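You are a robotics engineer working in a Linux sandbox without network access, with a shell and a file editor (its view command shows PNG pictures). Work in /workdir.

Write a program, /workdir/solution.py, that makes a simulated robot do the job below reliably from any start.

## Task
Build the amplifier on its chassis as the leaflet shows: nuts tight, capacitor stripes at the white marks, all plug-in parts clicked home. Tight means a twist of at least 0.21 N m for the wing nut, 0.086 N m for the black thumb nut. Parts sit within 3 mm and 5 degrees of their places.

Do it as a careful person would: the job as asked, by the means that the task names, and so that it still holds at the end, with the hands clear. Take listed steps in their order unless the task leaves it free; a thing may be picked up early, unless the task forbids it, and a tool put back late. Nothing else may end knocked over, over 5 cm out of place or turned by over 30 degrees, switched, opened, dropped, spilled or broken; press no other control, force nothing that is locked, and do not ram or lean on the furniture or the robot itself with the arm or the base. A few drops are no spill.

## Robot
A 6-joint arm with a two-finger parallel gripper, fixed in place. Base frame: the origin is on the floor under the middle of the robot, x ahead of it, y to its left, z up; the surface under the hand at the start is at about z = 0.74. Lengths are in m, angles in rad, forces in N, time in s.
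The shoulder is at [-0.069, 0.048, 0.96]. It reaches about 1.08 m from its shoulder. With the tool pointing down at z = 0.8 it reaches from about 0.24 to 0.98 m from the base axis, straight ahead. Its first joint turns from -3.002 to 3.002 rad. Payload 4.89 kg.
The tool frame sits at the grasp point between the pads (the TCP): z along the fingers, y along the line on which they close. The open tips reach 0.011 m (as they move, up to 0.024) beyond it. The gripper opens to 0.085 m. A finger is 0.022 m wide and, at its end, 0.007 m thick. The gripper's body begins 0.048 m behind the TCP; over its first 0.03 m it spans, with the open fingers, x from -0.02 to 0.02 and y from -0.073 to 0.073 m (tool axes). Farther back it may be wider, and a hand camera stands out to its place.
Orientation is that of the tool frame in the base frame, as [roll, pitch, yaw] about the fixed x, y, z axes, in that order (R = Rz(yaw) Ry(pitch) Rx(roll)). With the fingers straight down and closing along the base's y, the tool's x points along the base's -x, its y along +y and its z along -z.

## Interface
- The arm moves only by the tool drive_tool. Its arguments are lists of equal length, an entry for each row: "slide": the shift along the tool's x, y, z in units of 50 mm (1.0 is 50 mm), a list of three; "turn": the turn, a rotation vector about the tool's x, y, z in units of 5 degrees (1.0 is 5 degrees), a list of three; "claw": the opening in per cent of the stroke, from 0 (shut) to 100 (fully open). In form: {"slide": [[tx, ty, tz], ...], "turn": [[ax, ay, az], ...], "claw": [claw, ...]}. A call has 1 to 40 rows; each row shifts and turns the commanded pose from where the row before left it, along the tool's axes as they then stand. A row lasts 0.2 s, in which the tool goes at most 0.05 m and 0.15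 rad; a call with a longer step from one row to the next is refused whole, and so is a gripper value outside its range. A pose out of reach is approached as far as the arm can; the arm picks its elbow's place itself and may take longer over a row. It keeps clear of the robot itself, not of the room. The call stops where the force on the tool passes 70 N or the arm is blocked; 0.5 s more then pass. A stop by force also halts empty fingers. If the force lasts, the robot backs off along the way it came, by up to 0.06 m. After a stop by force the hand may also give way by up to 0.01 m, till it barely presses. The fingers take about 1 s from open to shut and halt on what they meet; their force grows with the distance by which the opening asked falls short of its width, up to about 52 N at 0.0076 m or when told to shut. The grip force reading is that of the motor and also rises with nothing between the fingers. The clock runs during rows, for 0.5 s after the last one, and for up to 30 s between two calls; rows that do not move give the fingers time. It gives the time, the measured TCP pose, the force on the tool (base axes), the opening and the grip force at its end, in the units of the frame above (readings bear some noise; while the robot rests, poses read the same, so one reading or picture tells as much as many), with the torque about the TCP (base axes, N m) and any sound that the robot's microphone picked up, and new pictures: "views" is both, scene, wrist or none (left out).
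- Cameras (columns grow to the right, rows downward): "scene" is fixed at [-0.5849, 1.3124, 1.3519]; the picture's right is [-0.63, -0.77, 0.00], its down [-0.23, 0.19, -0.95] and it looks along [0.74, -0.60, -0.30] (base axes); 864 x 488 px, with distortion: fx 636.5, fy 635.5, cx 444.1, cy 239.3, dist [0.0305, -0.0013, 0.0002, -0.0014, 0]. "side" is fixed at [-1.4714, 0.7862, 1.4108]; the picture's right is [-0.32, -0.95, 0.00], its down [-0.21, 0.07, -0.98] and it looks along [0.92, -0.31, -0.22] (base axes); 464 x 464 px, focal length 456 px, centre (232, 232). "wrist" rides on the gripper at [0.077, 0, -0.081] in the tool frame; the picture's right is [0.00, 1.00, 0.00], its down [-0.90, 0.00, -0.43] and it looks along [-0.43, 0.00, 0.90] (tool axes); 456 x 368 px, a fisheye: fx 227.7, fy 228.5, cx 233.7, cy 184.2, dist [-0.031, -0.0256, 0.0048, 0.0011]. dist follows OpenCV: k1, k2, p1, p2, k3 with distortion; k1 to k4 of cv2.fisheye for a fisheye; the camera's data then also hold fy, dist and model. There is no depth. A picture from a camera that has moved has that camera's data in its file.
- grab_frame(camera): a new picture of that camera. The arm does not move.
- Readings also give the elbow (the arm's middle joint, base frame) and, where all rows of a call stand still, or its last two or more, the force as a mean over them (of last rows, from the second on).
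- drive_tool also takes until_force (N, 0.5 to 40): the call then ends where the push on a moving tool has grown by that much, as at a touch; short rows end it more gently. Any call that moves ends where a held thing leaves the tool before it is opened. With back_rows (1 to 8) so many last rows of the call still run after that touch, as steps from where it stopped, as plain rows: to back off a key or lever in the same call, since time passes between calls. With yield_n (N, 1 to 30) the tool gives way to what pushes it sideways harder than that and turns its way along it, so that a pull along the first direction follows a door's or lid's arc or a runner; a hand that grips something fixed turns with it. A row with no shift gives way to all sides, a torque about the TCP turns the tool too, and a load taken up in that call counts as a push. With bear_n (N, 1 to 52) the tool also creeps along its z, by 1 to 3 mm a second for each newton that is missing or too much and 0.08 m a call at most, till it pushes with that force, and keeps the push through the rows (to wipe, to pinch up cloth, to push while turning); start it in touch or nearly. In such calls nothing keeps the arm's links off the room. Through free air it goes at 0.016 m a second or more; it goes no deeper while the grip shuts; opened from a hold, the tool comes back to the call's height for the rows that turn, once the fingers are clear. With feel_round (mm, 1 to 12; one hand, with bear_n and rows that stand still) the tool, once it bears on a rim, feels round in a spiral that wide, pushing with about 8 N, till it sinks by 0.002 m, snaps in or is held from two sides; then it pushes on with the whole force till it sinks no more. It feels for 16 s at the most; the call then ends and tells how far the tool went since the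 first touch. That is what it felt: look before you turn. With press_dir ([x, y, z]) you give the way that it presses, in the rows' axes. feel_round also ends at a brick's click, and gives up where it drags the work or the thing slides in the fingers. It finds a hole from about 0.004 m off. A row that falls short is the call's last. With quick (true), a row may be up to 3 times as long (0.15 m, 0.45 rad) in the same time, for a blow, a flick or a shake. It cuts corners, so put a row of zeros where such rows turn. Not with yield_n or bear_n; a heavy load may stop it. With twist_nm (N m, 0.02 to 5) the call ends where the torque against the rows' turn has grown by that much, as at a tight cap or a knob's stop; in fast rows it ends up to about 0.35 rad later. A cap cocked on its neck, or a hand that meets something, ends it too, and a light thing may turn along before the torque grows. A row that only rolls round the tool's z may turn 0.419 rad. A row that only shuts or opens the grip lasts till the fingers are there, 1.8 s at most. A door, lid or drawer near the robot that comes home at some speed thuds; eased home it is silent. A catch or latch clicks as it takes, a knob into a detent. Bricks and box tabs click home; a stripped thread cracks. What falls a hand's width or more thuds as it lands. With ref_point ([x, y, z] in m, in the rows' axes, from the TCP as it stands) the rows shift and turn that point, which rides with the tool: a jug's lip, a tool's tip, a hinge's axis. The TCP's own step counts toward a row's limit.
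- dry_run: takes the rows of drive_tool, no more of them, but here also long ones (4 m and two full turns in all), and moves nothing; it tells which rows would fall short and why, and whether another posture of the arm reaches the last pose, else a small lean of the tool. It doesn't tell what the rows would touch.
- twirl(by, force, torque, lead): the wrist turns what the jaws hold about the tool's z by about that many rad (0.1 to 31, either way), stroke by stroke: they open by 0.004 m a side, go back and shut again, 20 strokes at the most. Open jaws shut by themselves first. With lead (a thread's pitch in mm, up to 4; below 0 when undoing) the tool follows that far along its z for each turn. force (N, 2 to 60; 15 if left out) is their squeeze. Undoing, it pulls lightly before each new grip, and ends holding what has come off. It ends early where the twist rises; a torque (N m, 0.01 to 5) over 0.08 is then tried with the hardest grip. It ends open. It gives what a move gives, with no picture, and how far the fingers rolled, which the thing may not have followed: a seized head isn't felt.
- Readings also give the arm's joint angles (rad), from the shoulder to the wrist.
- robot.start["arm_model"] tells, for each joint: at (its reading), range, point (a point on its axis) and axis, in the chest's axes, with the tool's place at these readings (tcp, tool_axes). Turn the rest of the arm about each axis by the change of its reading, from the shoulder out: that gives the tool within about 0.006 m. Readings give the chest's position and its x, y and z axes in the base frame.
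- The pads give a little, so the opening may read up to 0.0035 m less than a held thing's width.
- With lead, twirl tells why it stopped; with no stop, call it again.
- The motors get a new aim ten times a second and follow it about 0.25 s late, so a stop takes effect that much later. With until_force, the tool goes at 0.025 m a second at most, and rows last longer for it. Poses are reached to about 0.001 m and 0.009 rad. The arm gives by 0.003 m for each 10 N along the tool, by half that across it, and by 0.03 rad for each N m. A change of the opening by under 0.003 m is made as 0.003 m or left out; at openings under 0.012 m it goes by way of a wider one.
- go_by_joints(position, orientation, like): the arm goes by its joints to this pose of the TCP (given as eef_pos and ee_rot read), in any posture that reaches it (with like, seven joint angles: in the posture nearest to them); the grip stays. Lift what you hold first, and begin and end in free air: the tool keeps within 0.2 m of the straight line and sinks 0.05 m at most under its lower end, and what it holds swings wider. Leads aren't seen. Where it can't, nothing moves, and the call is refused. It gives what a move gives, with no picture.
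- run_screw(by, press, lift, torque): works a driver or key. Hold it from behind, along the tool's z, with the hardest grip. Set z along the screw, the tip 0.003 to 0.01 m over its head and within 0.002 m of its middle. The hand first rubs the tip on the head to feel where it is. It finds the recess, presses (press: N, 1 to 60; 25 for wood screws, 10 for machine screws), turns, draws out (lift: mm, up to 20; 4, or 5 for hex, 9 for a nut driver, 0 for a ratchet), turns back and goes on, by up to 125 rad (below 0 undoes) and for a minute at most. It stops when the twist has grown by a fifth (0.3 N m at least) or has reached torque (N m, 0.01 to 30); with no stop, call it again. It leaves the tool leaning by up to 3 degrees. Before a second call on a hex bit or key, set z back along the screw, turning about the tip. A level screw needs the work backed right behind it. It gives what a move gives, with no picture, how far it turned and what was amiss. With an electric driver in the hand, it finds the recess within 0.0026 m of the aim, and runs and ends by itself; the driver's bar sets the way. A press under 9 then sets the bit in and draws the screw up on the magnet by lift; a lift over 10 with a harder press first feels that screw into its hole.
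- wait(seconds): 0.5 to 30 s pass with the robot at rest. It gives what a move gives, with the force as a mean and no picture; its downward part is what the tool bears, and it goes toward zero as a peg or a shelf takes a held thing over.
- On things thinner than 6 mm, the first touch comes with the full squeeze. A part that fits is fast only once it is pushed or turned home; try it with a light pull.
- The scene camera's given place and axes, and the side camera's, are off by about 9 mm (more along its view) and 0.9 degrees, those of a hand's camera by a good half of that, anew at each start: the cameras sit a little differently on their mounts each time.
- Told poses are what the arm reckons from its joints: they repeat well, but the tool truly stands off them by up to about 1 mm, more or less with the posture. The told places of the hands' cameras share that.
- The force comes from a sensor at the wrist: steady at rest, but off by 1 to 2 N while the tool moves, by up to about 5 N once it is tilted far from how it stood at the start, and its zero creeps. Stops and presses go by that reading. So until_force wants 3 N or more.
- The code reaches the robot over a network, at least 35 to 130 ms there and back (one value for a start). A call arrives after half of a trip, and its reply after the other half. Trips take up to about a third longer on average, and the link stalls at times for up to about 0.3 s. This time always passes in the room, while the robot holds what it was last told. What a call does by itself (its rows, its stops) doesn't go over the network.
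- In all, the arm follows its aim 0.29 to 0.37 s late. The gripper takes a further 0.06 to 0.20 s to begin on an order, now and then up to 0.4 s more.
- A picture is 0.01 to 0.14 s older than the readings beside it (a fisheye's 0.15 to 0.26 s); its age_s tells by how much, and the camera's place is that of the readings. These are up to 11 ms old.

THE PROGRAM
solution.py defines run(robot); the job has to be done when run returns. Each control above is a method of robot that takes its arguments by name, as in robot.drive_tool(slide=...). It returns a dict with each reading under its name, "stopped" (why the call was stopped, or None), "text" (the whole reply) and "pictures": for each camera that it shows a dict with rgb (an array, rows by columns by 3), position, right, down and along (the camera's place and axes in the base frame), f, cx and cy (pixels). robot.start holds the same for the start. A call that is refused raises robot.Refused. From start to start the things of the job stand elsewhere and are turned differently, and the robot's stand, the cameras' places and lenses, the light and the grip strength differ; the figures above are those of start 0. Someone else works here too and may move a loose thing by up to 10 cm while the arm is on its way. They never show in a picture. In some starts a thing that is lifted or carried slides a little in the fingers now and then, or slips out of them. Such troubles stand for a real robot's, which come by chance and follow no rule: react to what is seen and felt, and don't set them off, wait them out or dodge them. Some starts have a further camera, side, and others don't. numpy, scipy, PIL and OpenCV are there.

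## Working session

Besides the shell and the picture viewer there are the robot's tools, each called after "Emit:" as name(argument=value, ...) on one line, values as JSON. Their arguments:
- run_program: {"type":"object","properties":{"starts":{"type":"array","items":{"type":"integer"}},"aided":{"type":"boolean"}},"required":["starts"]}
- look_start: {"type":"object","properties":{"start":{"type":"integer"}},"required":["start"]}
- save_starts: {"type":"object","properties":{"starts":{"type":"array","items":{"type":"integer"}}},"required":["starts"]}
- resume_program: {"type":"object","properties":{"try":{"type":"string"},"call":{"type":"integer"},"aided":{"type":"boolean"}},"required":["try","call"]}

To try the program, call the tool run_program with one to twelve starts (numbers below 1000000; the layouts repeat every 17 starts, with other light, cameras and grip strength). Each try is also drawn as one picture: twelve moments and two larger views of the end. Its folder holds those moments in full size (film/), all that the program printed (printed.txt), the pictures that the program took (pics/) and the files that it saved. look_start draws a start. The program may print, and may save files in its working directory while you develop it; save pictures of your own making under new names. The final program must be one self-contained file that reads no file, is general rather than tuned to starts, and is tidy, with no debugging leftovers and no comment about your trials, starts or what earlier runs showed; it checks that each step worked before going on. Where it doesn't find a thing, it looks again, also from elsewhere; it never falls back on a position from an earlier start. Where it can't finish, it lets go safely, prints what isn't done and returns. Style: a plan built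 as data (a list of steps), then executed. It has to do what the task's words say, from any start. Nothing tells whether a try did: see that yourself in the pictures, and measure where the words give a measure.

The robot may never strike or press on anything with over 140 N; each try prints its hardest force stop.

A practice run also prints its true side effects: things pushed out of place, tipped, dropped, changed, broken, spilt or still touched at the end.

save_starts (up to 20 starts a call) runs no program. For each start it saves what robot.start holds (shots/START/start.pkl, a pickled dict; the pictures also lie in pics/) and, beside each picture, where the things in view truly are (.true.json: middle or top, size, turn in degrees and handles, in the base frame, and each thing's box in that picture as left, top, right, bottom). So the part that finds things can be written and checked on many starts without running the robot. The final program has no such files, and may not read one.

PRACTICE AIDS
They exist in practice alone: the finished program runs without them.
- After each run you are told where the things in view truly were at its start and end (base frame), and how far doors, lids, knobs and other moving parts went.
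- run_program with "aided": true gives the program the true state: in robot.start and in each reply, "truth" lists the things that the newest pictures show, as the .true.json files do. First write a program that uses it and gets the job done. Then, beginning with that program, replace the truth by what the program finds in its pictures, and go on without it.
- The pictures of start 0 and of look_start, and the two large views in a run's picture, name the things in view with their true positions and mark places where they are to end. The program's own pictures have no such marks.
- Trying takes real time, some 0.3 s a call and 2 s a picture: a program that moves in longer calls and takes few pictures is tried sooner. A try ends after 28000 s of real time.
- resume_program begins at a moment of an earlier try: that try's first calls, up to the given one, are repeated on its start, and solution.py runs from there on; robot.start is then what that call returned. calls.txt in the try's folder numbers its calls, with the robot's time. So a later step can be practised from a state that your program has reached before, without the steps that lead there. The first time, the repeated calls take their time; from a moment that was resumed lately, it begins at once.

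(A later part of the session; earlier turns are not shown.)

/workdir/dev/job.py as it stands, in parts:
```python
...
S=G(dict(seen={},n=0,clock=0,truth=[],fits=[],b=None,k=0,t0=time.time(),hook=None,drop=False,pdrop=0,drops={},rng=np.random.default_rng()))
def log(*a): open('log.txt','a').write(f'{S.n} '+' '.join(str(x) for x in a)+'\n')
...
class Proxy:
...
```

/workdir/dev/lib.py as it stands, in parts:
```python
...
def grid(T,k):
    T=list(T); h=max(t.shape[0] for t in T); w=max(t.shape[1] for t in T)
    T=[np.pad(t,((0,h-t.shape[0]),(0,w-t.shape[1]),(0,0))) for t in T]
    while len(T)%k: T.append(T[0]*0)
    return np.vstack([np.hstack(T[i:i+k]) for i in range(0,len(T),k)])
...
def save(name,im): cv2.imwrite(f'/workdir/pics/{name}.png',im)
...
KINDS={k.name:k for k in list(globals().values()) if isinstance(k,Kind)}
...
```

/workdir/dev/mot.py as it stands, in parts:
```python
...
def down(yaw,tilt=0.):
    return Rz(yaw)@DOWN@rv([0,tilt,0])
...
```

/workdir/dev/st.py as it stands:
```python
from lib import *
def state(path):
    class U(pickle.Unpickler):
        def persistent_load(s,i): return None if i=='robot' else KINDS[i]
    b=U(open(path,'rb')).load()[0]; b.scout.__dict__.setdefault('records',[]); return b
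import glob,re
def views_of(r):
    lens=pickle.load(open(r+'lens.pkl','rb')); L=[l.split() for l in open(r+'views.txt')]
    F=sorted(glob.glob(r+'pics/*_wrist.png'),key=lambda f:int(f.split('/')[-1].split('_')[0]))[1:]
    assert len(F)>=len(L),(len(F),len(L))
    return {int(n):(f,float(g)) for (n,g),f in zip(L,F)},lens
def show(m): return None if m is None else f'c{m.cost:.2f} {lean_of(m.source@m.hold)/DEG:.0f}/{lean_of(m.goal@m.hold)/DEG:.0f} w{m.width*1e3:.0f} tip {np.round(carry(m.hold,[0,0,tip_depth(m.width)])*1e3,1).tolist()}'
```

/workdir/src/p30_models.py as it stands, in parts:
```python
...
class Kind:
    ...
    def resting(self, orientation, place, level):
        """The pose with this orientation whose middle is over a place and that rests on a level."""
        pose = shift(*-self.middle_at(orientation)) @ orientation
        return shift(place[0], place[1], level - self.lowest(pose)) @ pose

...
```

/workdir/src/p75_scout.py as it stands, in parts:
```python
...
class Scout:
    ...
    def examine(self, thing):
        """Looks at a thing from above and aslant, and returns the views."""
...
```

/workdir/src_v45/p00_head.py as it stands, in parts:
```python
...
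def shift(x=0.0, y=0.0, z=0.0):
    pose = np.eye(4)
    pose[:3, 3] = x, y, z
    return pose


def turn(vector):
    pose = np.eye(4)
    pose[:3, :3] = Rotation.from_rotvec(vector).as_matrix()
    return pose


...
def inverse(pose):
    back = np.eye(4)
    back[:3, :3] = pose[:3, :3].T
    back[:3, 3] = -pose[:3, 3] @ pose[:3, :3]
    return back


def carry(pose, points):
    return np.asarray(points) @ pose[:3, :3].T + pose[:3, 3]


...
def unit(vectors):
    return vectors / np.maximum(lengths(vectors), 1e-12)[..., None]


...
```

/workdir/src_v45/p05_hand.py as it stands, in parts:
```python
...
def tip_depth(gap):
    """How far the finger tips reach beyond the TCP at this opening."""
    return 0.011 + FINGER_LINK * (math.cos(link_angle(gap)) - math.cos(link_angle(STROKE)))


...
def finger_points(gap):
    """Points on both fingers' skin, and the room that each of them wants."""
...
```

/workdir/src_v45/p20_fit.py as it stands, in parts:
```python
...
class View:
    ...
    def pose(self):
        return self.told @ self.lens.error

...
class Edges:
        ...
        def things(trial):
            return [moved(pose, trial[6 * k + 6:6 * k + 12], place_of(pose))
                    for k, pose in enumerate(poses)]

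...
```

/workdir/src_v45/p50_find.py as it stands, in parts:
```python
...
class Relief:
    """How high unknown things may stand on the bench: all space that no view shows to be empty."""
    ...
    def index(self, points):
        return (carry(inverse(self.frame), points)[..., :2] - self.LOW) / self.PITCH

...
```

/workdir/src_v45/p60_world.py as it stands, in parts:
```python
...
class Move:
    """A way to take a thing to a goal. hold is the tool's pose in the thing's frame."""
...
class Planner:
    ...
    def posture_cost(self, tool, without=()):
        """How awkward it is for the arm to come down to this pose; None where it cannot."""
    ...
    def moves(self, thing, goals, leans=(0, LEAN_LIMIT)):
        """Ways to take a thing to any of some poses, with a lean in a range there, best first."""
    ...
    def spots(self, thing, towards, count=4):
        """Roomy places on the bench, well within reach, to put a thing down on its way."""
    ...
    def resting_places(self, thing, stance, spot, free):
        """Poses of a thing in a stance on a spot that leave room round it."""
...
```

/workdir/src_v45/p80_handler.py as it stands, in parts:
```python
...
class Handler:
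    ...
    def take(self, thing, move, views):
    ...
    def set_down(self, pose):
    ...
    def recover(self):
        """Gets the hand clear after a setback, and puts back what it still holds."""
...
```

```bash
cd /workdir; sec(){ awk -v a=$2 -v b=$3 '$1>=a && $1<=b' runs/048_start$1/log.txt | cut -c1-${4:-170}; }; echo 82; head -1 runs/048_start82/log.txt | cut -c1-700; grep -n "== .*thumb" runs/048_start82/log.txt; sec 82 600 1150 | grep -v "enter 3"; echo; echo 85; sec 85 100 112; sec 85 860 915
```

```text
82
35 stock 119 s level -0.1 mount [-2.5, 0.7, 0.0, -10.2, 4.9, 4.1] [('chassis', 1.0), ('leaflet', 1.0), ('main bo', 0.49), ('rubber ', 0.66), ('clamp d', 0.54), ('ring tr', 0.61), ('fuse co', 0.64), ('control', 0.31), ('amplifi', 0.56), ('amplifi', 0.48), ('capacit', 0.59), ('capacit', 0.54), ('card ra', 0.61), ('orange ', 0.72), ('grey kn', 0.67), ('grey kn', 0.67), ('thumb n', 0.63), ('fuse', 0.57), ('relay', 0.56), ('thumb n', 0.54), ('wing nu', 0.54), ('fuse', 0.53), ('stand o', 1.0)]
49:351 == back thumb nut clock 668 real 704
62:631 == front thumb nut clock 1103 real 1322
90:790 == front thumb nut clock 1508 real 1597
110:893 == front thumb nut clock 1741 real 1761
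125:989 == front thumb nut clock 1971 real 1947
128:1001 == front thumb nut clock 2035 real 2108
136:1024 == front thumb nut clock 2104 real 2161
628   strokes 61 Q-0.04 Q0.00 Q0.03 Q-0.00 Q-0.01 Q-0.01 Q0.01 Q-0.02 Q-0.02 Q0.05 Q-0.07! 0.04 0.08 0.06 0.06 0.17 0.10 0.20 0.19 0.21 0.24 0.19 0.20 0.33 F [0.0, -0.1, 
628   turned (np.float64(40.1), True) twists [0.01, 0.05, 0.12, 0.11, 0.13, 0.14] 6 gap 0.0148
631 == front thumb nut clock 1103 real 1322
653  enter 9 views thumb nut [(0.46, [-552.8, 82.6, 7.6])] 2s
659  examine thumb nut->thumb nut merit 0.40 at [-552.8, 82.6, 7.6] moved [0.0, 0.0, 0.0] z [1.0, 0.0, 0.0] DOUBT 
665  examine thumb nut->thumb nut merit 0.24 at [-526.5, 108.6, 7.6] moved [0.0, 0.0, 0.0] z [1.0, 0.0, 0.0] DOUBT 
665  enter 9 views thumb nut [] 0s
671  examine thumb nut->thumb nut merit 0.38 at [-545.7, 66.6, 7.6] moved [0.0, 0.0, 0.0] z [1.0, 0.0, 0.0] DOUBT 
677  examine thumb nut->thumb nut merit 0.28 at [-556.8, 104.3, 7.6] moved [0.0, 0.0, 0.0] z [1.0, 0.0, 0.0] DOUBT 
684  examine orange knob->orange knob merit 1.38 at [538.3, 173.1, 7.4] moved [-0.4, -0.3, -0.0] z [0.0, -0.0, 1.0]  
691  examine grey knob->grey knob merit 1.33 at [467.0, -269.7, 7.4] moved [0.3, 0.2, 0.0] z [0.0, 0.0, 1.0]  | true bbed knob d[-0.4, 0.6, -0.7] tilt 0
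697  examine grey knob->grey knob merit 1.34 at [177.9, -134.1, 7.4] moved [-0.9, 0.4, 0.0] z [-0.0, -0.0, 1.0]  | true bbed knob d[-0.1, 0.9, -0.7] tilt 0
703  examine fuse->fuse merit 0.88 at [468.0, -26.9, 13.1] moved [-0.4, -0.2, -0.0] z [1.0, -0.0, -0.0]  | true amic fuse d[-0.1, 0.6, -0.0] tilt 14
709  examine relay->relay merit 1.32 at [-314.1, 61.5, 6.4] moved [-0.2, 0.3, -0.0] z [-0.0, 1.0, 0.0]  | true lue relay d[-0.8, 1.0, 0.3] tilt 90
715  examine fuse->fuse merit 0.94 at [483.6, -55.0, 13.1] moved [-0.0, 0.1, 0.0] z [1.0, 0.0, 0.0]  | true amic fuse d[-0.9, 0.7, -0.0] tilt 14
764  enter 24 views thumb nut [(0.33, [-568.4, 88.3, 7.6])] 5s
771  examine thumb nut->thumb nut merit 0.32 at [-568.4, 88.3, 7.6] moved [0.0, 0.0, 0.0] z [1.0, 0.0, 0.0] DOUBT 
771  enter 24 views thumb nut [(0.28, [-542.5, 85.2, 7.6])] 1s
777  examine thumb nut->thumb nut merit 0.13 at [-542.5, 85.2, 7.6] moved [0.0, 0.0, 0.0] z [1.0, 0.0, 0.0] DOUBT 
783  examine thumb nut->thumb nut merit -0.20 at [-526.4, 73.7, 7.6] moved [0.0, 0.0, 0.0] z [1.0, 0.0, 0.0] DOUBT 
789  examine thumb nut->thumb nut merit 0.39 at [-552.8, 82.6, 7.6] moved [0.0, 0.0, 0.0] z [1.0, 0.0, 0.0] DOUBT 
789 !! Setback: no thumb nut is to be seen.
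790 == front thumb nut clock 1508 real 1597
801  examine thumb nut->thumb nut merit 0.08 at [-640.2, -24.4, 7.6] moved [0.0, 0.0, 0.0] z [1.0, 0.0, 0.0] DOUBT 
807  examine thumb nut->thumb nut merit 0.65 at [-557.5, 83.6, 10.0] moved [-20.6, -7.8, 2.4] z [-0.0, 0.0, -1.0] DOUBT 
813  examine thumb nut->thumb nut merit -0.09 at [-691.0, -45.8, 7.6] moved [0.0, 0.0, 0.0] z [1.0, 0.0, 0.0] DOUBT 
819  examine thumb nut->thumb nut merit 0.61 at [-555.2, 83.5, 10.0] moved [-19.4, -4.5, 2.4] z [0.0, -0.0, -1.0] DOUBT 
837  enter 9 views thumb nut [(0.47, [694.2, -107.4, 10.0])] 2s
837  examine thumb nut->thumb nut merit 0.00 at [694.2, -107.4, 10.0] moved [0.0, 0.0, 0.0] z [0.0, 0.0, 1.0] DOUBT 
837 draw need at least one array to concatenate
837  enter 9 views thumb nut [(0.33, [180.9, 454.5, 7.6])] 0s
837  examine thumb nut->thumb nut merit 0.00 at [180.9, 454.5, 7.6] moved [0.0, 0.0, 0.0] z [1.0, 0.0, 0.0] DOUBT 
837 draw need at least one array to concatenate
885  enter 24 views thumb nut [] 5s
885  enter 24 views thumb nut [] 1s
892  examine thumb nut->thumb nut merit 0.46 at [-563.0, 83.2, 7.6] moved [-4.1, 3.6, -2.4] z [1.0, -0.0, -0.0] DOUBT 
892 !! Setback: there is no room to grip the thumb nut.
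893 == front thumb nut clock 1741 real 1761
915  enter 9 views thumb nut [(0.34, [-558.0, 375.3, 7.6])] 2s
915  examine thumb nut->thumb nut merit 0.00 at [-558.0, 375.3, 7.6] moved [0.0, 0.0, 0.0] z [1.0, 0.0, 0.0] DOUBT 
915 draw need at least one array to concatenate
915  enter 9 views thumb nut [(0.32, [-687.5, -22.5, 7.6])] 0s
921  examine thumb nut->thumb nut merit 0.11 at [-687.5, -22.5, 7.6] moved [0.0, 0.0, 0.0] z [1.0, 0.0, 0.0] DOUBT 
927  examine thumb nut->thumb nut merit 0.29 at [-557.6, 94.4, 10.0] moved [0.0, 0.0, 0.0] z [0.0, 0.0, 1.0] DOUBT 
975  enter 24 views thumb nut [(0.32, [-569.2, 87.7, 7.6])] 5s
982  examine thumb nut->thumb nut merit 0.08 at [-569.2, 87.7, 7.6] moved [0.0, 0.0, 0.0] z [1.0, 0.0, 0.0] DOUBT 
982  enter 24 views thumb nut [(0.31, [147.8, 97.6, 7.6])] 1s
988  examine thumb nut->thumb nut merit 0.97 at [148.0, 77.8, 10.0] moved [-13.9, -14.2, 2.4] z [0.0, 0.0, -1.0]  
988 !! Setback: there is no room to grip the thumb nut.
989 == front thumb nut clock 1971 real 1947
1000  examine thumb nut->thumb nut merit 0.85 at [138.4, 83.0, 10.0] moved [-3.1, 10.5, 0.0] z [-0.0, 0.0, 1.0]  
1000 !! Setback: there is no room to grip the thumb nut.
1001 == front thumb nut clock 2035 real 2108
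1011  examine thumb nut->thumb nut merit 0.72 at [128.4, 71.6, 10.0] moved [-15.1, -1.0, -0.0] z [0.0, 0.0, 1.0] DOUBT 
1017  examine thumb nut->thumb nut merit 0.83 at [29.4, 82.7, 10.0] moved [-17.9, -5.9, 2.4] z [-0.0, 0.0, 1.0]  
1017  take cost -0.43 lean 0/0 w16 tip [0.0, 0.0, 9.5]
1022   stop: stopped in row 10: the force on the tool changed by as much  [0.5, -0.9, 1.1] 0.0232
1023   stop: stopped in row 3: the force on the tool changed by as much a [0.4, -0.7, 0.9] 0.0232
1023 !! Setback: the fingers met something over the thumb nut.
1024 == front thumb nut clock 2104 real 2161
1034  examine thumb nut->thumb nut merit 0.47 at [20.8, 59.5, 10.0] moved [-20.8, -13.5, -0.0] z [0.0, 0.0, -1.0] DOUBT 
1052  enter 9 views thumb nut [(0.46, [-552.7, 82.6, 7.6])] 2s
1058  examine thumb nut->thumb nut merit 0.52 at [-542.4, 84.6, 7.6] moved [8.8, -5.9, 0.0] z [1.0, 0.0, 0.0] DOUBT 
1064  examine thumb nut->thumb nut merit 0.27 at [-551.9, 77.5, 7.6] moved [0.0, 0.0, 0.0] z [1.0, 0.0, 0.0] DOUBT 
1064  enter 9 views thumb nut [(0.35, [-424.9, 456.0, 7.6])] 1s
1070  examine thumb nut->wing nut merit 0.34 at [-425.8, 454.5, 6.1] moved [-1.7, -0.4, -1.5] z [-0.3, 1.0, -0.0] DOUBT 
1118  enter 24 views thumb nut [(0.29, [-554.9, 85.1, 7.6])] 6s
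1125  examine thumb nut->thumb nut merit 0.11 at [-554.9, 85.1, 7.6] moved [0.0, 0.0, 0.0] z [1.0, 0.0, 0.0] DOUBT 
1125  enter 24 views thumb nut [(0.27, [-489.9, 218.8, 7.6])] 3s
1131  examine thumb nut->thumb nut merit 0.24 at [-489.9, 218.8, 7.6] moved [0.0, 0.0, 0.0] z [1.0, 0.0, 0.0] DOUBT 
1137  examine thumb nut->thumb nut merit 0.68 at [-546.8, 83.7, 7.6] moved [-3.8, 2.6, 0.0] z [1.0, 0.0, 0.0] DOUBT 
1137  take cost 0.59 lean 30/60 w16 tip [0.1, 0.0, 14.3]
1145 !! Setback: the fingers did not close on the thumb nut.
1147 !! left: 13 front thumb nut real 2362

85
104    hover [0.0, 0.1, 0.0] 0.71 last 0.74 gap 0.0568 F [-0.1, 0.5, -3.9]
108   hold [2.5, 0.0, 0.9] [0.0, 0.1, 0.0] 0.23 [1.2, 0.2, 3.2] [0.2, 1.7, -0.0] 0.69 | true ansformer d[-1.4, -1.8, 3.4] tilt 0
108 !! Setback: the ring transformer has slid in the fingers.
861 == back fuse clock 1636 real 1891
871  examine fuse->fuse merit 0.97 at [436.9, -59.3, 13.1] moved [-0.6, 0.6, -0.0] z [1.0, -0.0, 0.0]  | true amic fuse d[-0.1, 1.0, 0.2] tilt 14
871  take cost -0.43 lean 0/0 w32 tip [-1.0, 0.0, 16.0]
880    hover [0.0, -0.0, -0.0] 0.38 last 0.38 gap 0.032 F [-0.9, 0.8, -1.6]
881   stop: TEST DROP: the held thing left the tool [-0.8, 0.0, -1.1] 0.0653
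881 !! Setback: the arm stopped: TEST DROP: the held thing left the tool.
882 == back fuse clock 1684 real 1924
892   FALL at [-19.6, -25.3, 108.0] truly [([169.3, -1.7, 13.9], 128), ([437.2, -28.1, 12.9], 15)]
898  examine fuse->fuse merit 0.72 at [-7.2, -136.7, 9.0] moved [7.9, -3.1, 1.3] z [1.0, -0.0, -0.0]  | true fier card d[13.5, 3.0, 2.1] tilt 90
898 !! Setback: there is no room to grip the fuse.
899 == back fuse clock 1731 real 1957
905  examine fuse->fuse merit 0.89 at [-13.0, -135.8, 8.2] moved [-3.5, 4.7, -0.8] z [-1.0, -0.0, 0.0]  | true fier card d[10.1, 7.7, 1.3] tilt 90
905 !! Setback: there is no room to grip the fuse.
906 == back fuse clock 1761 real 1977
913  examine fuse->fuse merit 0.52 at [-10.6, -137.6, 3.1] moved [0.4, -2.9, -5.1] z [1.0, 0.0, 0.0]  | true fier card d[10.5, 4.8, -3.8] tilt 90
913 !! Setback: there is no room to grip the fuse.
914 == back fuse clock 1788 real 1998
```

```bash
cd /workdir; sec(){ awk -v a=$2 -v b=$3 '$1>=a && $1<=b' runs/048_start$1/log.txt | cut -c1-${4:-170}; }; echo 86; sec 86 1075 1260 | grep -v "enter 3"; echo; echo 93; sec 93 790 900
```

```text
86
1078  examine capacitor->capacitor merit 0.33 at [341.1, -64.8, 12.6] moved [-16.7, -22.2, 0.1] z [1.0, -0.1, 0.0] DOUBT | true capacitor d[-0.7, -0.4, 0.1] tilt 90
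1084  examine capacitor->capacitor merit 0.50 at [341.9, -65.1, 12.5] moved [-0.0, 0.2, -0.0] z [-0.2, -1.0, 0.0] DOUBT | true capacitor d[-0.4, -1.2, -0.0] tilt 90
1090  examine capacitor->capacitor merit 0.50 at [433.6, -25.1, 12.5] moved [-2.7, 0.8, -0.0] z [-0.8, 0.6, 0.0] DOUBT | true capacitor d[-0.1, 0.3, 1.0] tilt 90
1096  examine capacitor->capacitor merit 0.56 at [434.0, -25.2, 12.5] moved [-10.0, -8.3, -7.6] z [1.0, 0.0, 0.0]  | true capacitor d[0.0, -0.1, 1.0] tilt 90
1096  take cost 1.23 lean 33/60 w24 tip [0.1, -0.0, 15.8]
1099 !! Setback: the capacitor does not lie as it did.
1100 == back capacitor clock 2026 real 2305
1110  examine capacitor->capacitor merit 0.60 at [433.6, -25.2, 12.5] moved [-0.3, 0.1, 0.0] z [-0.7, 0.7, 0.0]  | true capacitor d[-0.2, 0.2, 1.0] tilt 90
1110  take cost 1.25 lean 33/60 w24 tip [-0.1, 0.1, 15.8]
1119    hover [0.1, -0.0, -0.0] 0.44 last 0.35 gap 0.0248 F [0.9, 0.5, -1.6]
1129   sink -0.7:-0 -1.9:-0 -3.1:0 -3.9:-0 -5.0:-0 -5.9:-0 -6.1:3 F [2.1, -0.6, 5.0]
1138  examine capacitor->capacitor merit 1.10 at [269.0, -165.5, 20.1] moved [-1.8, -0.2, 0.7] z [0.0, -0.0, 1.0]  | true capacitor d[-0.8, -0.8, 0.6] tilt 0 dyaw 0.1
1138  take cost -0.85 lean 0/0 w24 tip [0.0, 0.0, 10.0]
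1148    hover [-0.0, 0.0, -0.0] 0.47 last 0.41 gap 0.0241 F [-0.5, 0.0, -0.2]
1152   hold [0.8, -0.3, -0.2] [0.1, 0.0, -0.0] 0.50 [0.4, -0.3, 0.2] [-0.1, 2.8, -0.1] 0.59 | true capacitor d[-0.5, -1.3, 0.5] tilt 0 dyaw 0.0
1153   lined up: off [-0.0, 0.3] [-1.7, 0.1, -1.4]
1153   base [-0.2, -0.0, -0.0] 0.40
1164   heard: snap
1164   sink 8.1:-0 7.3:3 6.5:5 6.2:8 6.0:11 5.4:14 4.0:17 3.9:19 3.5:23 -0.3:20* F [-2.8, -3.4, 19.6]
1169 == front capacitor clock 2171 real 2453
1192  enter 9 views capacitor [] 2s
1192  enter 9 views capacitor [] 1s
1240  enter 24 views capacitor [(0.31, [-549.3, 88.4, 20.1])] 7s
1246  examine capacitor->capacitor merit -0.17 at [-549.3, 88.4, 20.1] moved [0.0, 0.0, 0.0] z [0.0, 0.0, -1.0] DOUBT 
1246  enter 24 views capacitor [] 3s
1252  examine capacitor->capacitor merit -0.12 at [-549.3, 88.4, 20.1] moved [0.0, 0.0, 0.0] z [0.0, 0.0, -1.0] DOUBT 
1252 !! Setback: no capacitor is to be seen.
1253 == front capacitor clock 2323 real 2557

93
793  examine fuse->fuse merit 0.98 at [351.5, -141.5, 13.1] moved [-0.1, 0.2, -0.0] z [1.0, -0.0, 0.0]  | true amic fuse d[0.2, 0.8, -0.3] tilt 15
793  take cost -0.44 lean 0/0 w32 tip [-1.0, 0.0, 16.0]
802    hover [0.1, -0.1, -0.0] 0.42 last 0.47 gap 0.032 F [0.3, -0.2, 0.0]
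806   hold [0.9, -0.2, 0.0] [0.0, -0.0, -0.1] 0.29 [2.8, 0.1, -2.9] [0.2, 0.0, -0.3] 0.29 | true amic fuse d[-0.2, 0.1, -0.0] tilt 15
807   lined up: off [-0.2, 0.3] [2.7, 3.4, -0.0]
807   base [-0.2, 0.0, 0.0] 0.70
811   sink 5.5:0 4.9:1 4.5:2 F [0.0, -0.4, 2.1]
814   PRESS
834   sink -3.0:0 -3.9:1 -3.9:2 -4.4:4 -4.5:5 -4.9:6 -5.2:9 -5.3:9 -6.2:11 -6.3:14 -6.3:14 -6.4:17 -6.4:19 -6.4:21 F [-4.5, -4.2, 22.0]
843 !! Setback: the fuse does not click home.
844 == front fuse clock 1593 real 1817
850  examine fuse->fuse merit 0.83 at [-18.9, -40.5, 32.6] moved [1.0, 0.4, -4.1] z [-0.9, -0.0, 0.5]  | true amic fuse d[0.8, 0.9, -1.8] tilt 19
850  take cost 1.79 lean 28/1 w6 tip [1.0, 0.0, 22.0]
859    hover [-0.1, 0.1, -0.0] 0.37 last 0.28 gap 0.0056 F [-0.1, 1.9, -0.4]
864   sink -0.4:2 -0.4:6 F [-0.6, -0.3, 6.3]
874  examine fuse->fuse merit 1.16 at [-8.6, -159.5, 3.1] moved [0.3, 0.5, -4.9] z [1.0, -0.0, -0.0]  | true amic fuse d[-0.0, 1.4, -0.3] tilt 15
874  take cost -0.41 lean 0/0 w32 tip [-1.0, 0.0, 16.0]
883    hover [-0.0, -0.0, -0.0] 0.50 last 0.29 gap 0.032 F [0.3, -0.2, -0.2]
887   hold [0.5, 0.1, 0.0] [0.0, -0.0, -0.1] 0.28 [0.6, 0.1, -0.2] [0.1, 0.0, -0.1] 0.27 | true amic fuse d[-0.4, 0.6, -1.0] tilt 15
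888   lined up: off [0.3, 0.0] [4.1, -1.7, -2.0]
888   base [0.0, -0.0, 0.0] 0.71
892   sink 5.5:-0 4.7:1 4.4:2 F [-2.1, -3.3, 2.9]
895   PRESS
```

```bash
cd /workdir; sec(){ awk -v a=$2 -v b=$3 '$1>=a && $1<=b' runs/048_start$1/log.txt | cut -c1-${4:-170}; }; sec 82 351 385; sec 82 631 650; sec 86 1060 1080; ls runs/048_start82 | grep '^o0[36]'|tr '\n' ' '; python - <<'EOF'
import cv2,numpy as np,glob
fs=sorted(glob.glob('/workdir/runs/048_start86/o10[789]*ex*'))[:4]
cv2.imwrite('/workdir/pics/a.png',np.vstack([cv2.imread(f) for f in fs]))
EOF
```

```text
351 == back thumb nut clock 668 real 704
361  enter 3 views thumb nut [] 1s
361  examine thumb nut->thumb nut merit 0.47 at [-389.6, -103.4, 7.6] moved [-1.6, 2.4, 0.0] z [1.0, -0.0, 0.0] DOUBT | true thumb nut d[-1.8, 3.2, -0.5] tilt 90
367  examine thumb nut->thumb nut merit 1.46 at [-403.0, 94.3, 10.0] moved [-0.7, -1.1, -0.0] z [-0.0, 0.0, 1.0]  | true thumb nut d[-0.8, 0.7, -0.1] tilt 0
367  take cost -1.00 lean 0/0 w16 tip [0.0, 0.0, 3.5]
376    hover [0.0, -0.0, -0.0] 0.77 last 0.67 gap 0.0156 F [-0.1, 0.3, -0.1]
380   hold [0.1, 0.4, 0.0] [0.0, 0.0, -0.0] 0.45 [0.8, 0.4, -0.5] [-0.0, 2.6, 0.0] 0.47 | true thumb nut d[-0.6, 0.3, -0.6] tilt 0
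381   lined up: off [-0.5, 0.2] [-3.7, -1.8, 0.9]
381   base [-0.1, -0.0, -0.0] 0.83
631 == front thumb nut clock 1103 real 1322
1062 == back capacitor clock 1917 real 2231
1072  enter 3 views capacitor [(0.45, [342.0, -65.2, 12.5])] 1s
1072  examine capacitor->capacitor merit -0.95 at [302.5, 20.3, 12.5] moved [0.0, 0.0, 0.0] z [1.0, 0.0, 0.0] DOUBT 
1078  enter 3 views capacitor [(0.36, [436.1, -23.7, 12.5])] 1s
1078  examine capacitor->capacitor merit 0.33 at [341.1, -64.8, 12.6] moved [-16.7, -22.2, 0.1] z [1.0, -0.1, 0.0] DOUBT | true capacitor d[-0.7, -0.4, 0.1] tilt 90
o0324_exmainboard.jpg o0337_holdmainboard.jpg o0338_base.jpg o0361_exthumbnut.jpg o0367_exthumbnut.jpg o0380_holdthumbnut.jpg o0381_base.jpg o0659_exthumbnut.jpg o0665_exthumbnut.jpg o0671_exthumbnut.jpg o0677_exthumbnut.jpg o0684_exorangeknob.jpg o0691_exgreyknob.jpg o0697_exgreyknob.jpg 
```

View /workdir/pics/a.png

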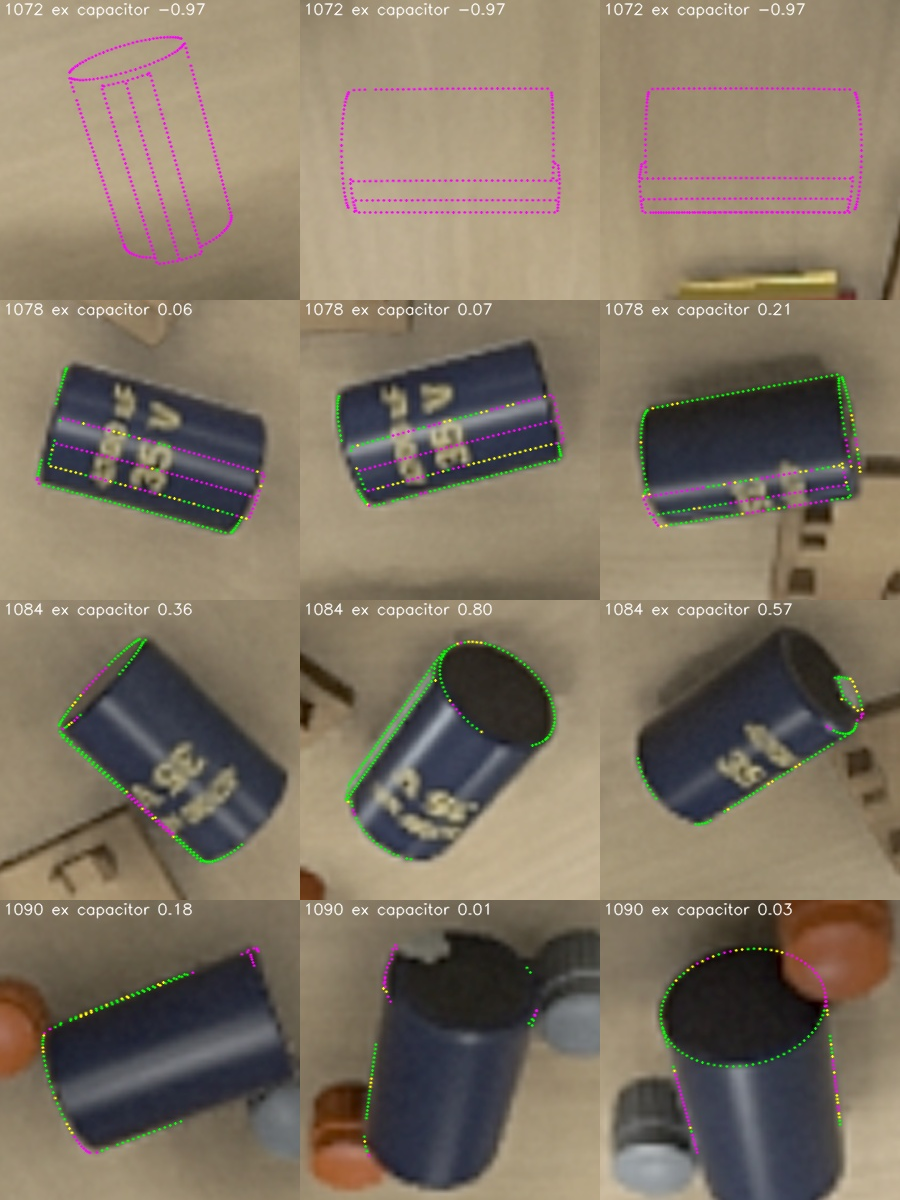

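```bash
cd /workdir; python - <<'EOF'
import cv2,numpy as np,glob
fs=[f'/workdir/runs/048_start82/o{n:04d}_exthumbnut.jpg' for n in (361,659,988)]+['/workdir/runs/048_start79/o0691_exthumbnut.jpg']
import os
cv2.imwrite('/workdir/pics/a.png',np.vstack([cv2.imread(f) for f in fs if os.path.exists(f)]))
EOF
```

```text
(no output)
```

View /workdir/pics/a.png

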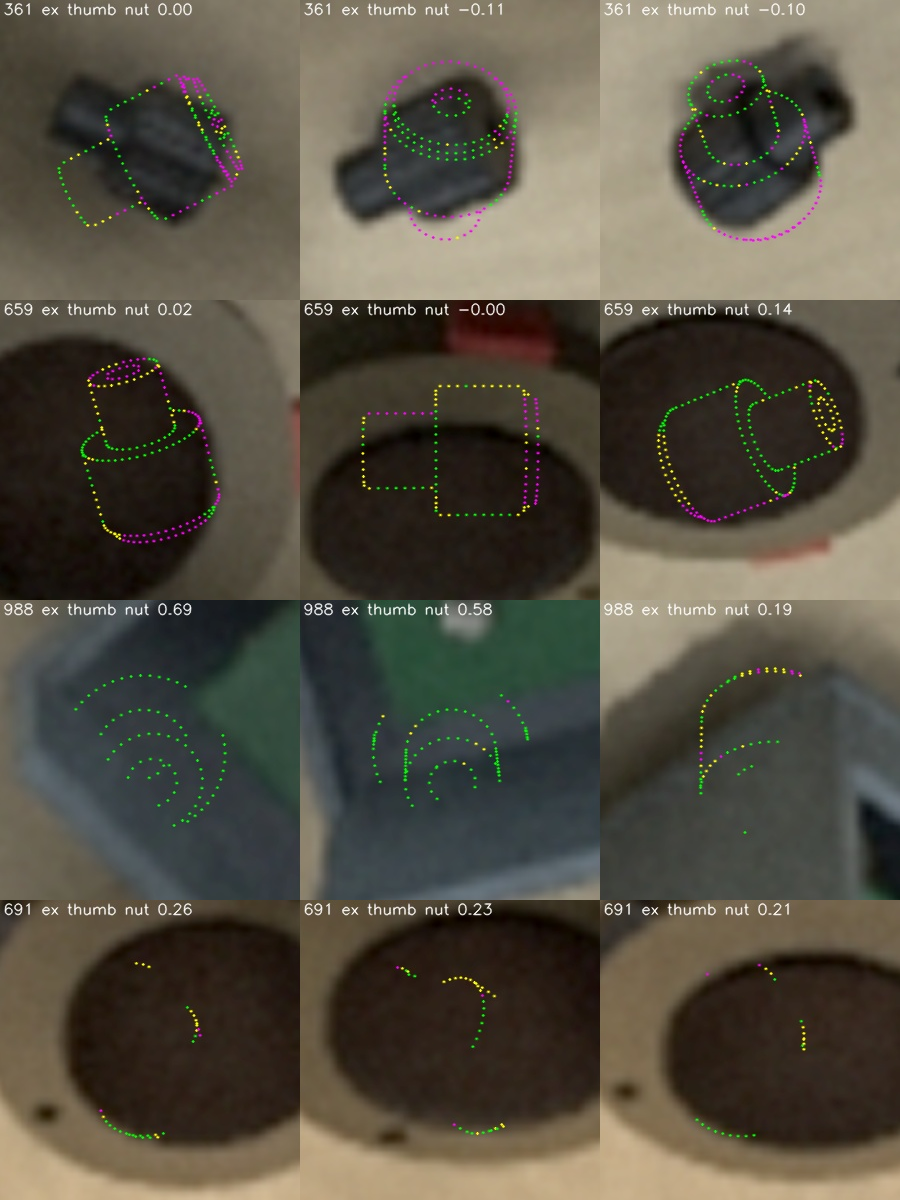

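```bash
cd /workdir/dev; cat > t_relief.py <<'EOF'
from st import *
ims=[]
for r in sorted(glob.glob('/workdir/runs/048*/')):
    sts=sorted(glob.glob(r+'st*.pkl'))
    if not sts: continue
    b=state(sts[0]); R=Relief(b.scout.stock,b.scout.chassis.pose)
    print(r[-3:-1],[(t.kind.name[:4],int(R.at(R.heights,t.middle)*1e3+.5),round(float(t.likeness),2)) for t in b.world.things if t.kind in SMALL or t.kind is CAPACITOR])
    im=cv2.applyColorMap(np.uint8(np.clip(R.heights/.12,0,1)*255),cv2.COLORMAP_JET); im[~R.bench]=0
    for t in b.world.things: cv2.circle(im,tuple(int(a) for a in R.index(t.middle)),1,(255,255,255),-1)
    ims.append(cv2.putText(im[::-1].copy(),r[-3:-1],(5,15),0,.5,(255,255,255)))
save('a',grid(ims,3))
EOF
python t_relief.py; python - <<'EOF'
import re,glob,collections,numpy as np
D=collections.defaultdict(lambda:([],[]))
for f in glob.glob('/workdir/runs/04[28]*/log.txt'):
    for l in open(f):
        m=re.search(r'examine .*->(.*) merit (\S+)',l)
        if m:
            t=re.search(r'true (.*) d\[(.*?)\]',l); ok=t and np.linalg.norm([float(a) for a in t.group(2).split(',')])<4 and t.group(1)[-3:]==m.group(1)[-3:].replace('ard','ard')
            D[m.group(1)][0 if ok else 1].append(float(m.group(2)))
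for k,(a,b) in D.items(): print(k,len(a),'true low',sorted(a)[:7],'| other high',sorted(b)[::-1][:9])
EOF
```

```text
78 [('capa', 50, 0.61), ('capa', 40, 0.58), ('oran', 0, 0.72), ('thum', 0, 0.66), ('thum', 0, 0.63), ('grey', 0, 0.61), ('grey', 0, 0.56), ('rela', 30, 0.56), ('wing', 0, 0.5), ('fuse', 30, 0.48), ('fuse', 20, 0.43)]
79 [('capa', 40, 0.59), ('capa', 70, 0.56), ('oran', 0, 0.72), ('grey', 0, 0.64), ('grey', 0, 0.64), ('thum', 0, 0.57), ('fuse', 50, 0.56), ('thum', 20, 0.55), ('fuse', 40, 0.53), ('rela', 30, 0.53), ('wing', 0, 0.43)]
81 [('capa', 40, 0.59), ('capa', 40, 0.55), ('oran', 0, 0.69), ('thum', 0, 0.64), ('grey', 0, 0.63), ('grey', 0, 0.59), ('thum', 30, 0.57), ('fuse', 50, 0.55), ('rela', 30, 0.53), ('fuse', 30, 0.53), ('wing', 0, 0.52)]
82 [('capa', 40, 0.59), ('capa', 50, 0.54), ('oran', 30, 0.72), ('grey', 0, 0.67), ('grey', 0, 0.67), ('thum', 0, 0.63), ('fuse', 30, 0.57), ('rela', 40, 0.56), ('thum', 0, 0.54), ('wing', 0, 0.54), ('fuse', 20, 0.53)]
83 [('capa', 40, 0.58), ('capa', 50, 0.55), ('oran', 30, 0.72), ('grey', 0, 0.66), ('grey', 0, 0.62), ('thum', 0, 0.62), ('fuse', 40, 0.59), ('fuse', 30, 0.56), ('rela', 50, 0.56), ('thum', 30, 0.56), ('wing', 0, 0.5)]
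84 [('capa', 40, 0.62), ('capa', 40, 0.54), ('oran', 30, 0.72), ('thum', 0, 0.62), ('grey', 0, 0.6), ('grey', 0, 0.55), ('rela', 30, 0.55), ('thum', 20, 0.55), ('wing', 0, 0.51), ('fuse', 40, 0.47), ('fuse', 40, 0.45)]
85 [('capa', 40, 0.59), ('capa', 40, 0.57), ('oran', 30, 0.71), ('grey', 0, 0.67), ('grey', 0, 0.65), ('thum', 0, 0.62), ('fuse', 50, 0.57), ('fuse', 40, 0.56), ('thum', 30, 0.54), ('rela', 40, 0.51), ('wing', 0, 0.45)]
86 [('capa', 30, 0.64), ('capa', 40, 0.56), ('oran', 40, 0.74), ('thum', 0, 0.64), ('grey', 0, 0.64), ('grey', 0, 0.64), ('thum', 0, 0.63), ('rela', 40, 0.57), ('fuse', 40, 0.57), ('fuse', 40, 0.56), ('wing', 0, 0.55)]
87 [('capa', 0, 0.6), ('capa', 30, 0.56), ('oran', 0, 0.71), ('grey', 0, 0.65), ('grey', 0, 0.65), ('thum', 0, 0.63), ('thum', 0, 0.6), ('fuse', 40, 0.54), ('fuse', 30, 0.53), ('wing', 0, 0.45), ('rela', 30, 0.44)]
89 [('capa', 50, 0.59), ('capa', 0, 0.54), ('oran', 0, 0.73), ('grey', 0, 0.7), ('grey', 0, 0.68), ('thum', 0, 0.61), ('thum', 0, 0.58), ('rela', 40, 0.56), ('fuse', 40, 0.49), ('fuse', 30, 0.47), ('wing', 0, 0.47)]
93 [('capa', 70, 0.58), ('capa', 40, 0.57), ('oran', 0, 0.72), ('grey', 0, 0.7), ('thum', 0, 0.68), ('grey', 0, 0.67), ('thum', 0, 0.63), ('rela', 40, 0.54), ('wing', 0, 0.52), ('fuse', 30, 0.52), ('fuse', 20, 0.52)]
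rubber pad 25 true low [0.97, 1.09, 1.17, 1.2, 1.2, 1.2, 1.21] | other high []
ring transformer 31 true low [1.05, 1.07, 1.23, 1.24, 1.24, 1.25, 1.25] | other high [-0.17, -0.72]
clamp disc 30 true low [0.89, 0.93, 0.95, 0.99, 1.09, 1.1, 1.1] | other high [0.5, 0.48, 0.47, 0.47, 0.47, 0.46, 0.46, 0.46, 0.46]
wing nut 78 true low [0.5, 0.52, 0.53, 0.55, 0.57, 0.6, 0.65] | other high [1.4, 1.36, 1.29, 1.21, 0.91, 0.88, 0.6, 0.34, 0.21]
main board 19 true low [0.83, 0.84, 0.93, 0.95, 1.05, 1.08, 1.09] | other high []
thumb nut 78 true low [0.47, 0.88, 0.96, 1.04, 1.04, 1.05, 1.05] | other high [1.39, 1.11, 0.97, 0.91, 0.85, 0.83, 0.72, 0.69, 0.68]
fuse 41 true low [0.66, 0.68, 0.72, 0.75, 0.78, 0.79, 0.8] | other high [0.89, 0.82, 0.72, 0.56, 0.52, 0.33, 0.32, 0.31, 0.27]
relay 37 true low [0.85, 0.88, 0.98, 1.06, 1.07, 1.14, 1.14] | other high []
fuse cover 18 true low [1.16, 1.22, 1.25, 1.26, 1.27, 1.27, 1.3] | other high []
capacitor 65 true low [0.33, 0.5, 0.5, 0.56, 0.58, 0.6, 0.63] | other high [-0.11, -0.12, -0.15, -0.15, -0.17, -0.18, -0.19, -0.24, -0.25]
amplifier card 35 true low [0.52, 0.56, 0.66, 0.69, 0.7, 0.71, 0.74] | other high []
control board 14 true low [0.66, 0.72, 0.74, 0.77, 0.77, 0.78, 0.8] | other high []
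grey knob 39 true low [0.91, 0.97, 1.02, 1.02, 1.03, 1.06, 1.07] | other high [1.39, 1.32, 1.22, 1.2]
orange knob 4 true low [1.23, 1.24, 1.27, 1.28] | other high [1.48, 1.46, 1.42, 1.41, 1.41, 1.38, 1.37, 1.37, 1.37]
```

View /workdir/pics/a.png

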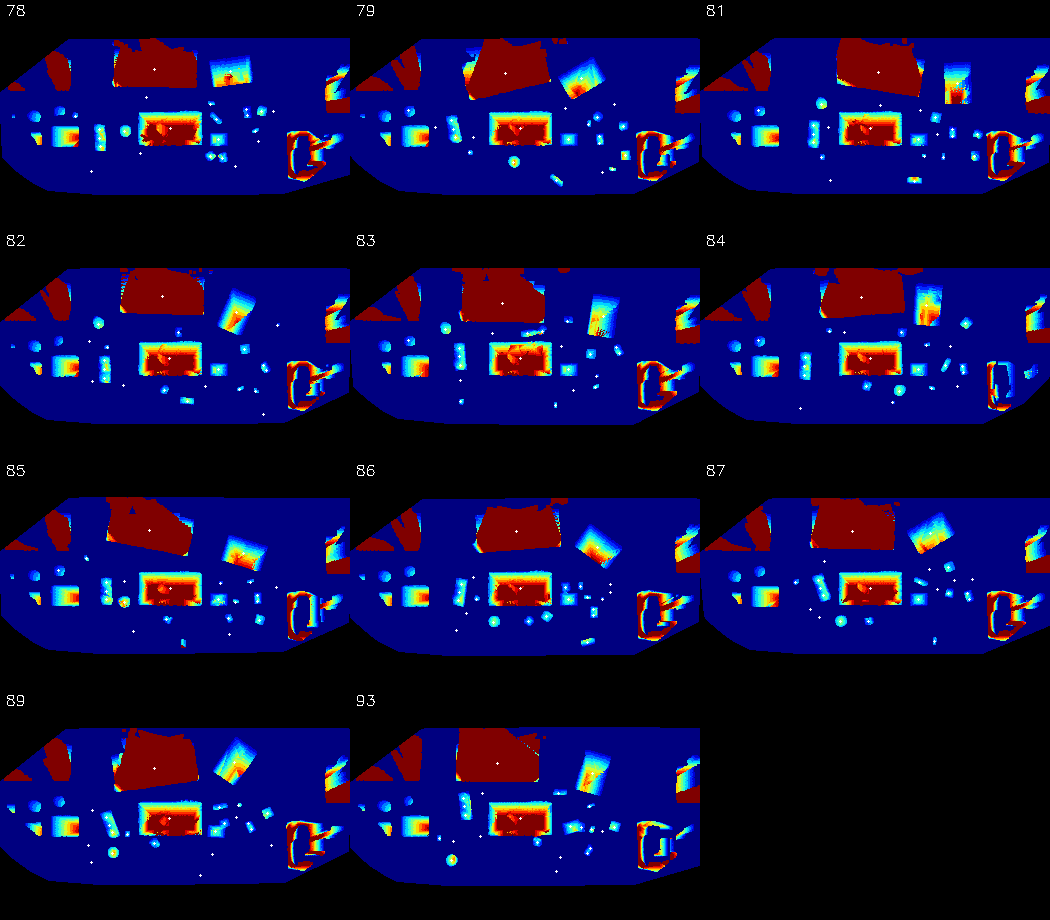

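```bash
cd /workdir; for r in runs/048* runs/042*; do awk -v r=${r: -2} '/== .* fuse clock/{f=1;s=r" "$3;next} /== /{f=0} f&&/lined up/{s=s" off"$5$6} f&&/hold/{s=s" hold"$3$4$5} f&&/ sink/{n=NF; s=s" | "$(n-6)" "$(n-5)" "$(n-4)" F"$(n-2)$(n-1)} f&&/heard/{s=s" SNAP@"$1} f&&/PRESS/{s=s" P@"$1} f&&/pressed|Setback/{print s,$2; s=r}' $r/log.txt; done | cut -c1-220
```

```text
78 back hold[0.5,-0.2,-0.1] off[-0.1,-0.5] | 5.7:0 4.8:1 4.2:2 F[-1.2,-2.2, P@1137 SNAP@1151 | -5.8:6 -6.1:7 -7.7:6* F[0.0,-1.8, pressed
78 front hold[0.6,-0.4,-0.1] off[0.1,-0.3] | 6.0:0 5.1:1 4.9:2 F[0.5,-1.7, P@1186 SNAP@1203 | -6.9:10 -7.0:12 -8.8:10* F[-0.3,-2.8, pressed
79 back hold[0.4,0.0,-0.0] off[-0.2,-0.5] | 4.8:-0 4.2:1 3.6:2 F[-3.6,-4.3, P@894 SNAP@907 | -4.9:6 -5.3:7 -7.2:6* F[-1.4,-2.6, pressed
79 front hold[0.7,-0.1,0.0] off[0.4,-0.3] | 5.3:-0 4.8:1 4.4:2 F[-2.5,-4.8, P@941 SNAP@954 | -4.8:5 -5.1:7 -6.4:6* F[-1.7,-2.5, pressed
83 back hold[0.5,0.4,-0.1] off[0.2,-0.6] | 5.4:0 4.8:1 4.5:2 F[-1.1,1.2, P@890 SNAP@904 | -5.1:6 -5.9:8 -7.6:7* F[-1.7,0.3, pressed
83 front hold[1.1,0.3,0.0] off[-0.4,-0.0] | 5.8:0 4.9:1 4.5:2 F[-1.9,0.8, P@938 SNAP@952 | -5.6:7 -6.2:9 -8.2:7* F[-1.8,0.2, pressed
85 back !!
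85 back !!
85 back !!
85 back !!
85 back !!
85 back !!
86 back hold[-0.0,-0.0,-0.1] off[0.0,0.4] | 5.8:-0 4.6:1 4.5:2 F[-1.3,-0.3, P@865 SNAP@881 | -6.6:10 -6.7:11 -8.7:11* F[-2.0,0.4, pressed
86 front hold[-0.3,0.0,-0.1] off[-0.1,0.2] | sink 5.2:0 4.8:2 F[-0.5,-0.3, P@914 SNAP@929 | -6.1:7 -6.3:9 -8.3:9* F[-0.6,1.3, pressed
87 back hold[0.4,-0.2,-0.0] off[-0.4,0.5] | 5.5:-0 4.9:1 4.5:2 F[-2.4,0.2, P@790 SNAP@805 | -6.1:9 -6.4:10 -8.3:9* F[-1.6,-0.2, pressed
87 front hold[0.6,-0.2,-0.1] off[0.4,0.0] | 5.5:-0 5.0:1 4.8:2 F[-2.7,-2.9, P@839 SNAP@854 | -6.2:10 -6.3:11 -8.5:9* F[-2.4,-0.9, pressed
89 back hold[-0.0,-0.1,-0.2] off[-0.2,0.2] | sink 5.5:0 5.2:2 F[-0.7,-0.6, P@812 SNAP@829 | -6.8:10 -6.9:11 -8.9:9* F[-1.5,-1.1, pressed
89 front hold[0.4,-0.1,-0.2] off[-0.3,-0.1] | sink 5.1:0 4.9:2 F[-0.7,-0.3, P@863 SNAP@881 | -6.5:13 -6.5:14 -8.4:11* F[0.3,0.0, pressed
93 back hold[0.6,0.2,-0.1] off[0.1,0.5] | 4.8:0 4.5:1 4.0:3 F[0.0,-0.4, P@766 SNAP@780 | -4.6:8 -4.7:9 -7.0:8* F[-0.9,-0.8, pressed
93 front hold[0.9,-0.2,0.0] off[-0.2,0.3] | 5.5:0 4.9:1 4.5:2 F[0.0,-0.4, P@814 | -6.4:17 -6.4:19 -6.4:21 F[-4.5,-4.2, !!
93 front | sink -0.4:2 -0.4:6 F[-0.6,-0.3, hold[0.5,0.1,0.0] off[0.3,0.0] | 5.5:-0 4.7:1 4.4:2 F[-2.1,-3.3, P@895 SNAP@909 | -4.7:7 -5.4:8 -6.5:6* F[-1.0,-0.8, pressed
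52 back hold[0.4,-0.1,-0.1] off[0.5,-0.0] | sink 5.7:0 5.0:2 F[-2.3,-2.2, P@843 | -7.7:27 -7.7:28 -7.7:30 F[-7.6,-3.9, hold[0.8,0.2,0.1] off[-0.4,-0.7] | sink 5.9:1 5.2:2 F[-2.5,-2.7, P@892 | -7.8:24 -7.8:27 -7.8:29 F[-5
52 front !!
52 front !!
52 front !!
52 front !!
52 front !!
52 front !!
```

```bash
cd /workdir; ls runs/048_start84/st*.pkl; cat > dev/x_wing.py <<'EOF'
from job import *
def load(robot,state):
    proxy=Proxy(robot)
    class U(pickle.Unpickler):
        def persistent_load(s,i): return proxy if i=='robot' else KINDS[i]
    b,S.n,S.k,S.left=U(open(state,'rb')).load(); S.b=b; return b
def tool_for(b,pose,slope,lean,zc,depth,width,sign):
    a=unit(pose[:3,2]*(1,1,0)); c0=unit(pose[:3,0]*(1,1,0)); up=math.copysign(1,pose[2,0])
    c=c0*math.cos(slope)+Z*up*math.sin(slope); down=np.cross(a,c); down*=-np.sign(down[2])
    z=down*math.cos(lean)-a*math.sin(lean); T=np.eye(4); T[:3,:3]=np.array([np.cross(sign*c,z),sign*c,z]).T
    T[:3,3]=carry(pose,(0,0,zc))
    tool=T@shift(0,0,-tip_depth(width)); low=carry(tool,finger_points(width)[:,:3])[:,2].min()
    d=(low-(b.world.level-depth))/-down[2]
    return shift(*down*d)@tool
def run(robot,state,trials):
    b=load(robot,state); H=b.handler; out=[]
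    for slope,lean,zc,depth,squeeze,end in trials:
        try:
            b.scout.fall=None
            t=next(t for t in b.world.things if t.kind is WING_NUT); t.fell=True; t.merit=None; V=b.scout.examine(t)
            if abs(t.pose[2,2])>.9:
                out.append('upright'); spot,free=next(b.planner.spots(t,t.middle))
                st=turn(75*DEG*X); m=b.planner.moves(t,b.planner.resting_places(t,st,spot,free))[0]; H.take(t,m,V); H.set_down(m.goal); t.fell=True; V=b.scout.examine(t)
            if abs(t.pose[2,2])>.3: out.append(f'odd {t.pose[2,:3].round(2)}'); break
            WING_NUT.squeeze=squeeze; opts=[]
            for sign in (1,-1):
                tool=tool_for(b,t.pose,slope*DEG,lean*DEG,zc*MM,depth*MM,.032,sign); c=b.planner.posture_cost(tool,[t])
                if c is None: continue
                hold=inverse(t.pose)@tool
                if end is None: opts.append((c,hold,t.pose)); continue
                spot,free=next(b.planner.spots(t,t.middle))
                for yaw in range(0,360,15):
                    G=turn(yaw*DEG*Z)@STRAIGHT_DOWN
                    for L in (end,-end):
                        P=G@turn(L*DEG*Y)@inverse(hold)
                        if P[2,2]>.5:
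                            P=WING_NUT.resting(P,spot,b.world.level); c2=b.planner.posture_cost(P@hold,[t])
                            if c2 is not None: opts.append((c+c2,hold,P))
            if not opts: out.append('none'); continue
            c,hold,goal=min(opts,key=lambda o:o[0]); log('TRIAL',slope,lean,zc,depth,squeeze,end,'goal z',goal[2,:3].round(2))
            H.take(t,Move(c,hold,.032,.039,t.pose,goal),V); gap=b.arm.gap
            H.set_down(goal); out.append(f'{slope}/{lean}/{depth}/{squeeze}/{end} OK {gap}')
        except Setback as e:
            out.append(f'{slope}/{lean}/{depth}/{squeeze}/{end} '+str(e)[:30]); H.recover()
            if not any(t.kind is WING_NUT for t in b.world.things): b.world.things.append(t)
        except Exception: out.append(traceback.format_exc()[-400:]); break
    builtins.print('\n'.join(out))
EOF
cat > solution.py <<'EOF'
import sys; sys.path.insert(0,'/workdir/dev')
import x_wing
def run(robot):
    x_wing.run(robot,'/workdir/runs/048_start84/st0584.pkl',[(8,0,12,.7,.01,None),(16,0,12,.7,.01,None),(0,0,12,.7,.003,None),(8,15,5,.7,.01,None),(8,45,5,.7,.01,None),(12,0,12,.7,.003,None),(16,45,5,.7,.003,None),(8,15,10,.7,.003,None),(8,0,12,-.5,.003,None),(8,0,14,.7,.003,60),(8,0,14,.7,.003,68),(12,0,14,.7,.003,60),(12,0,14,.7,.003,60)])
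EOF
```

```text
runs/048_start84/st0035.pkl
runs/048_start84/st0089.pkl
runs/048_start84/st0111.pkl
runs/048_start84/st0197.pkl
runs/048_start84/st0234.pkl
runs/048_start84/st0362.pkl
runs/048_start84/st0492.pkl
runs/048_start84/st0584.pkl
runs/048_start84/st0601.pkl
runs/048_start84/st0770.pkl
```

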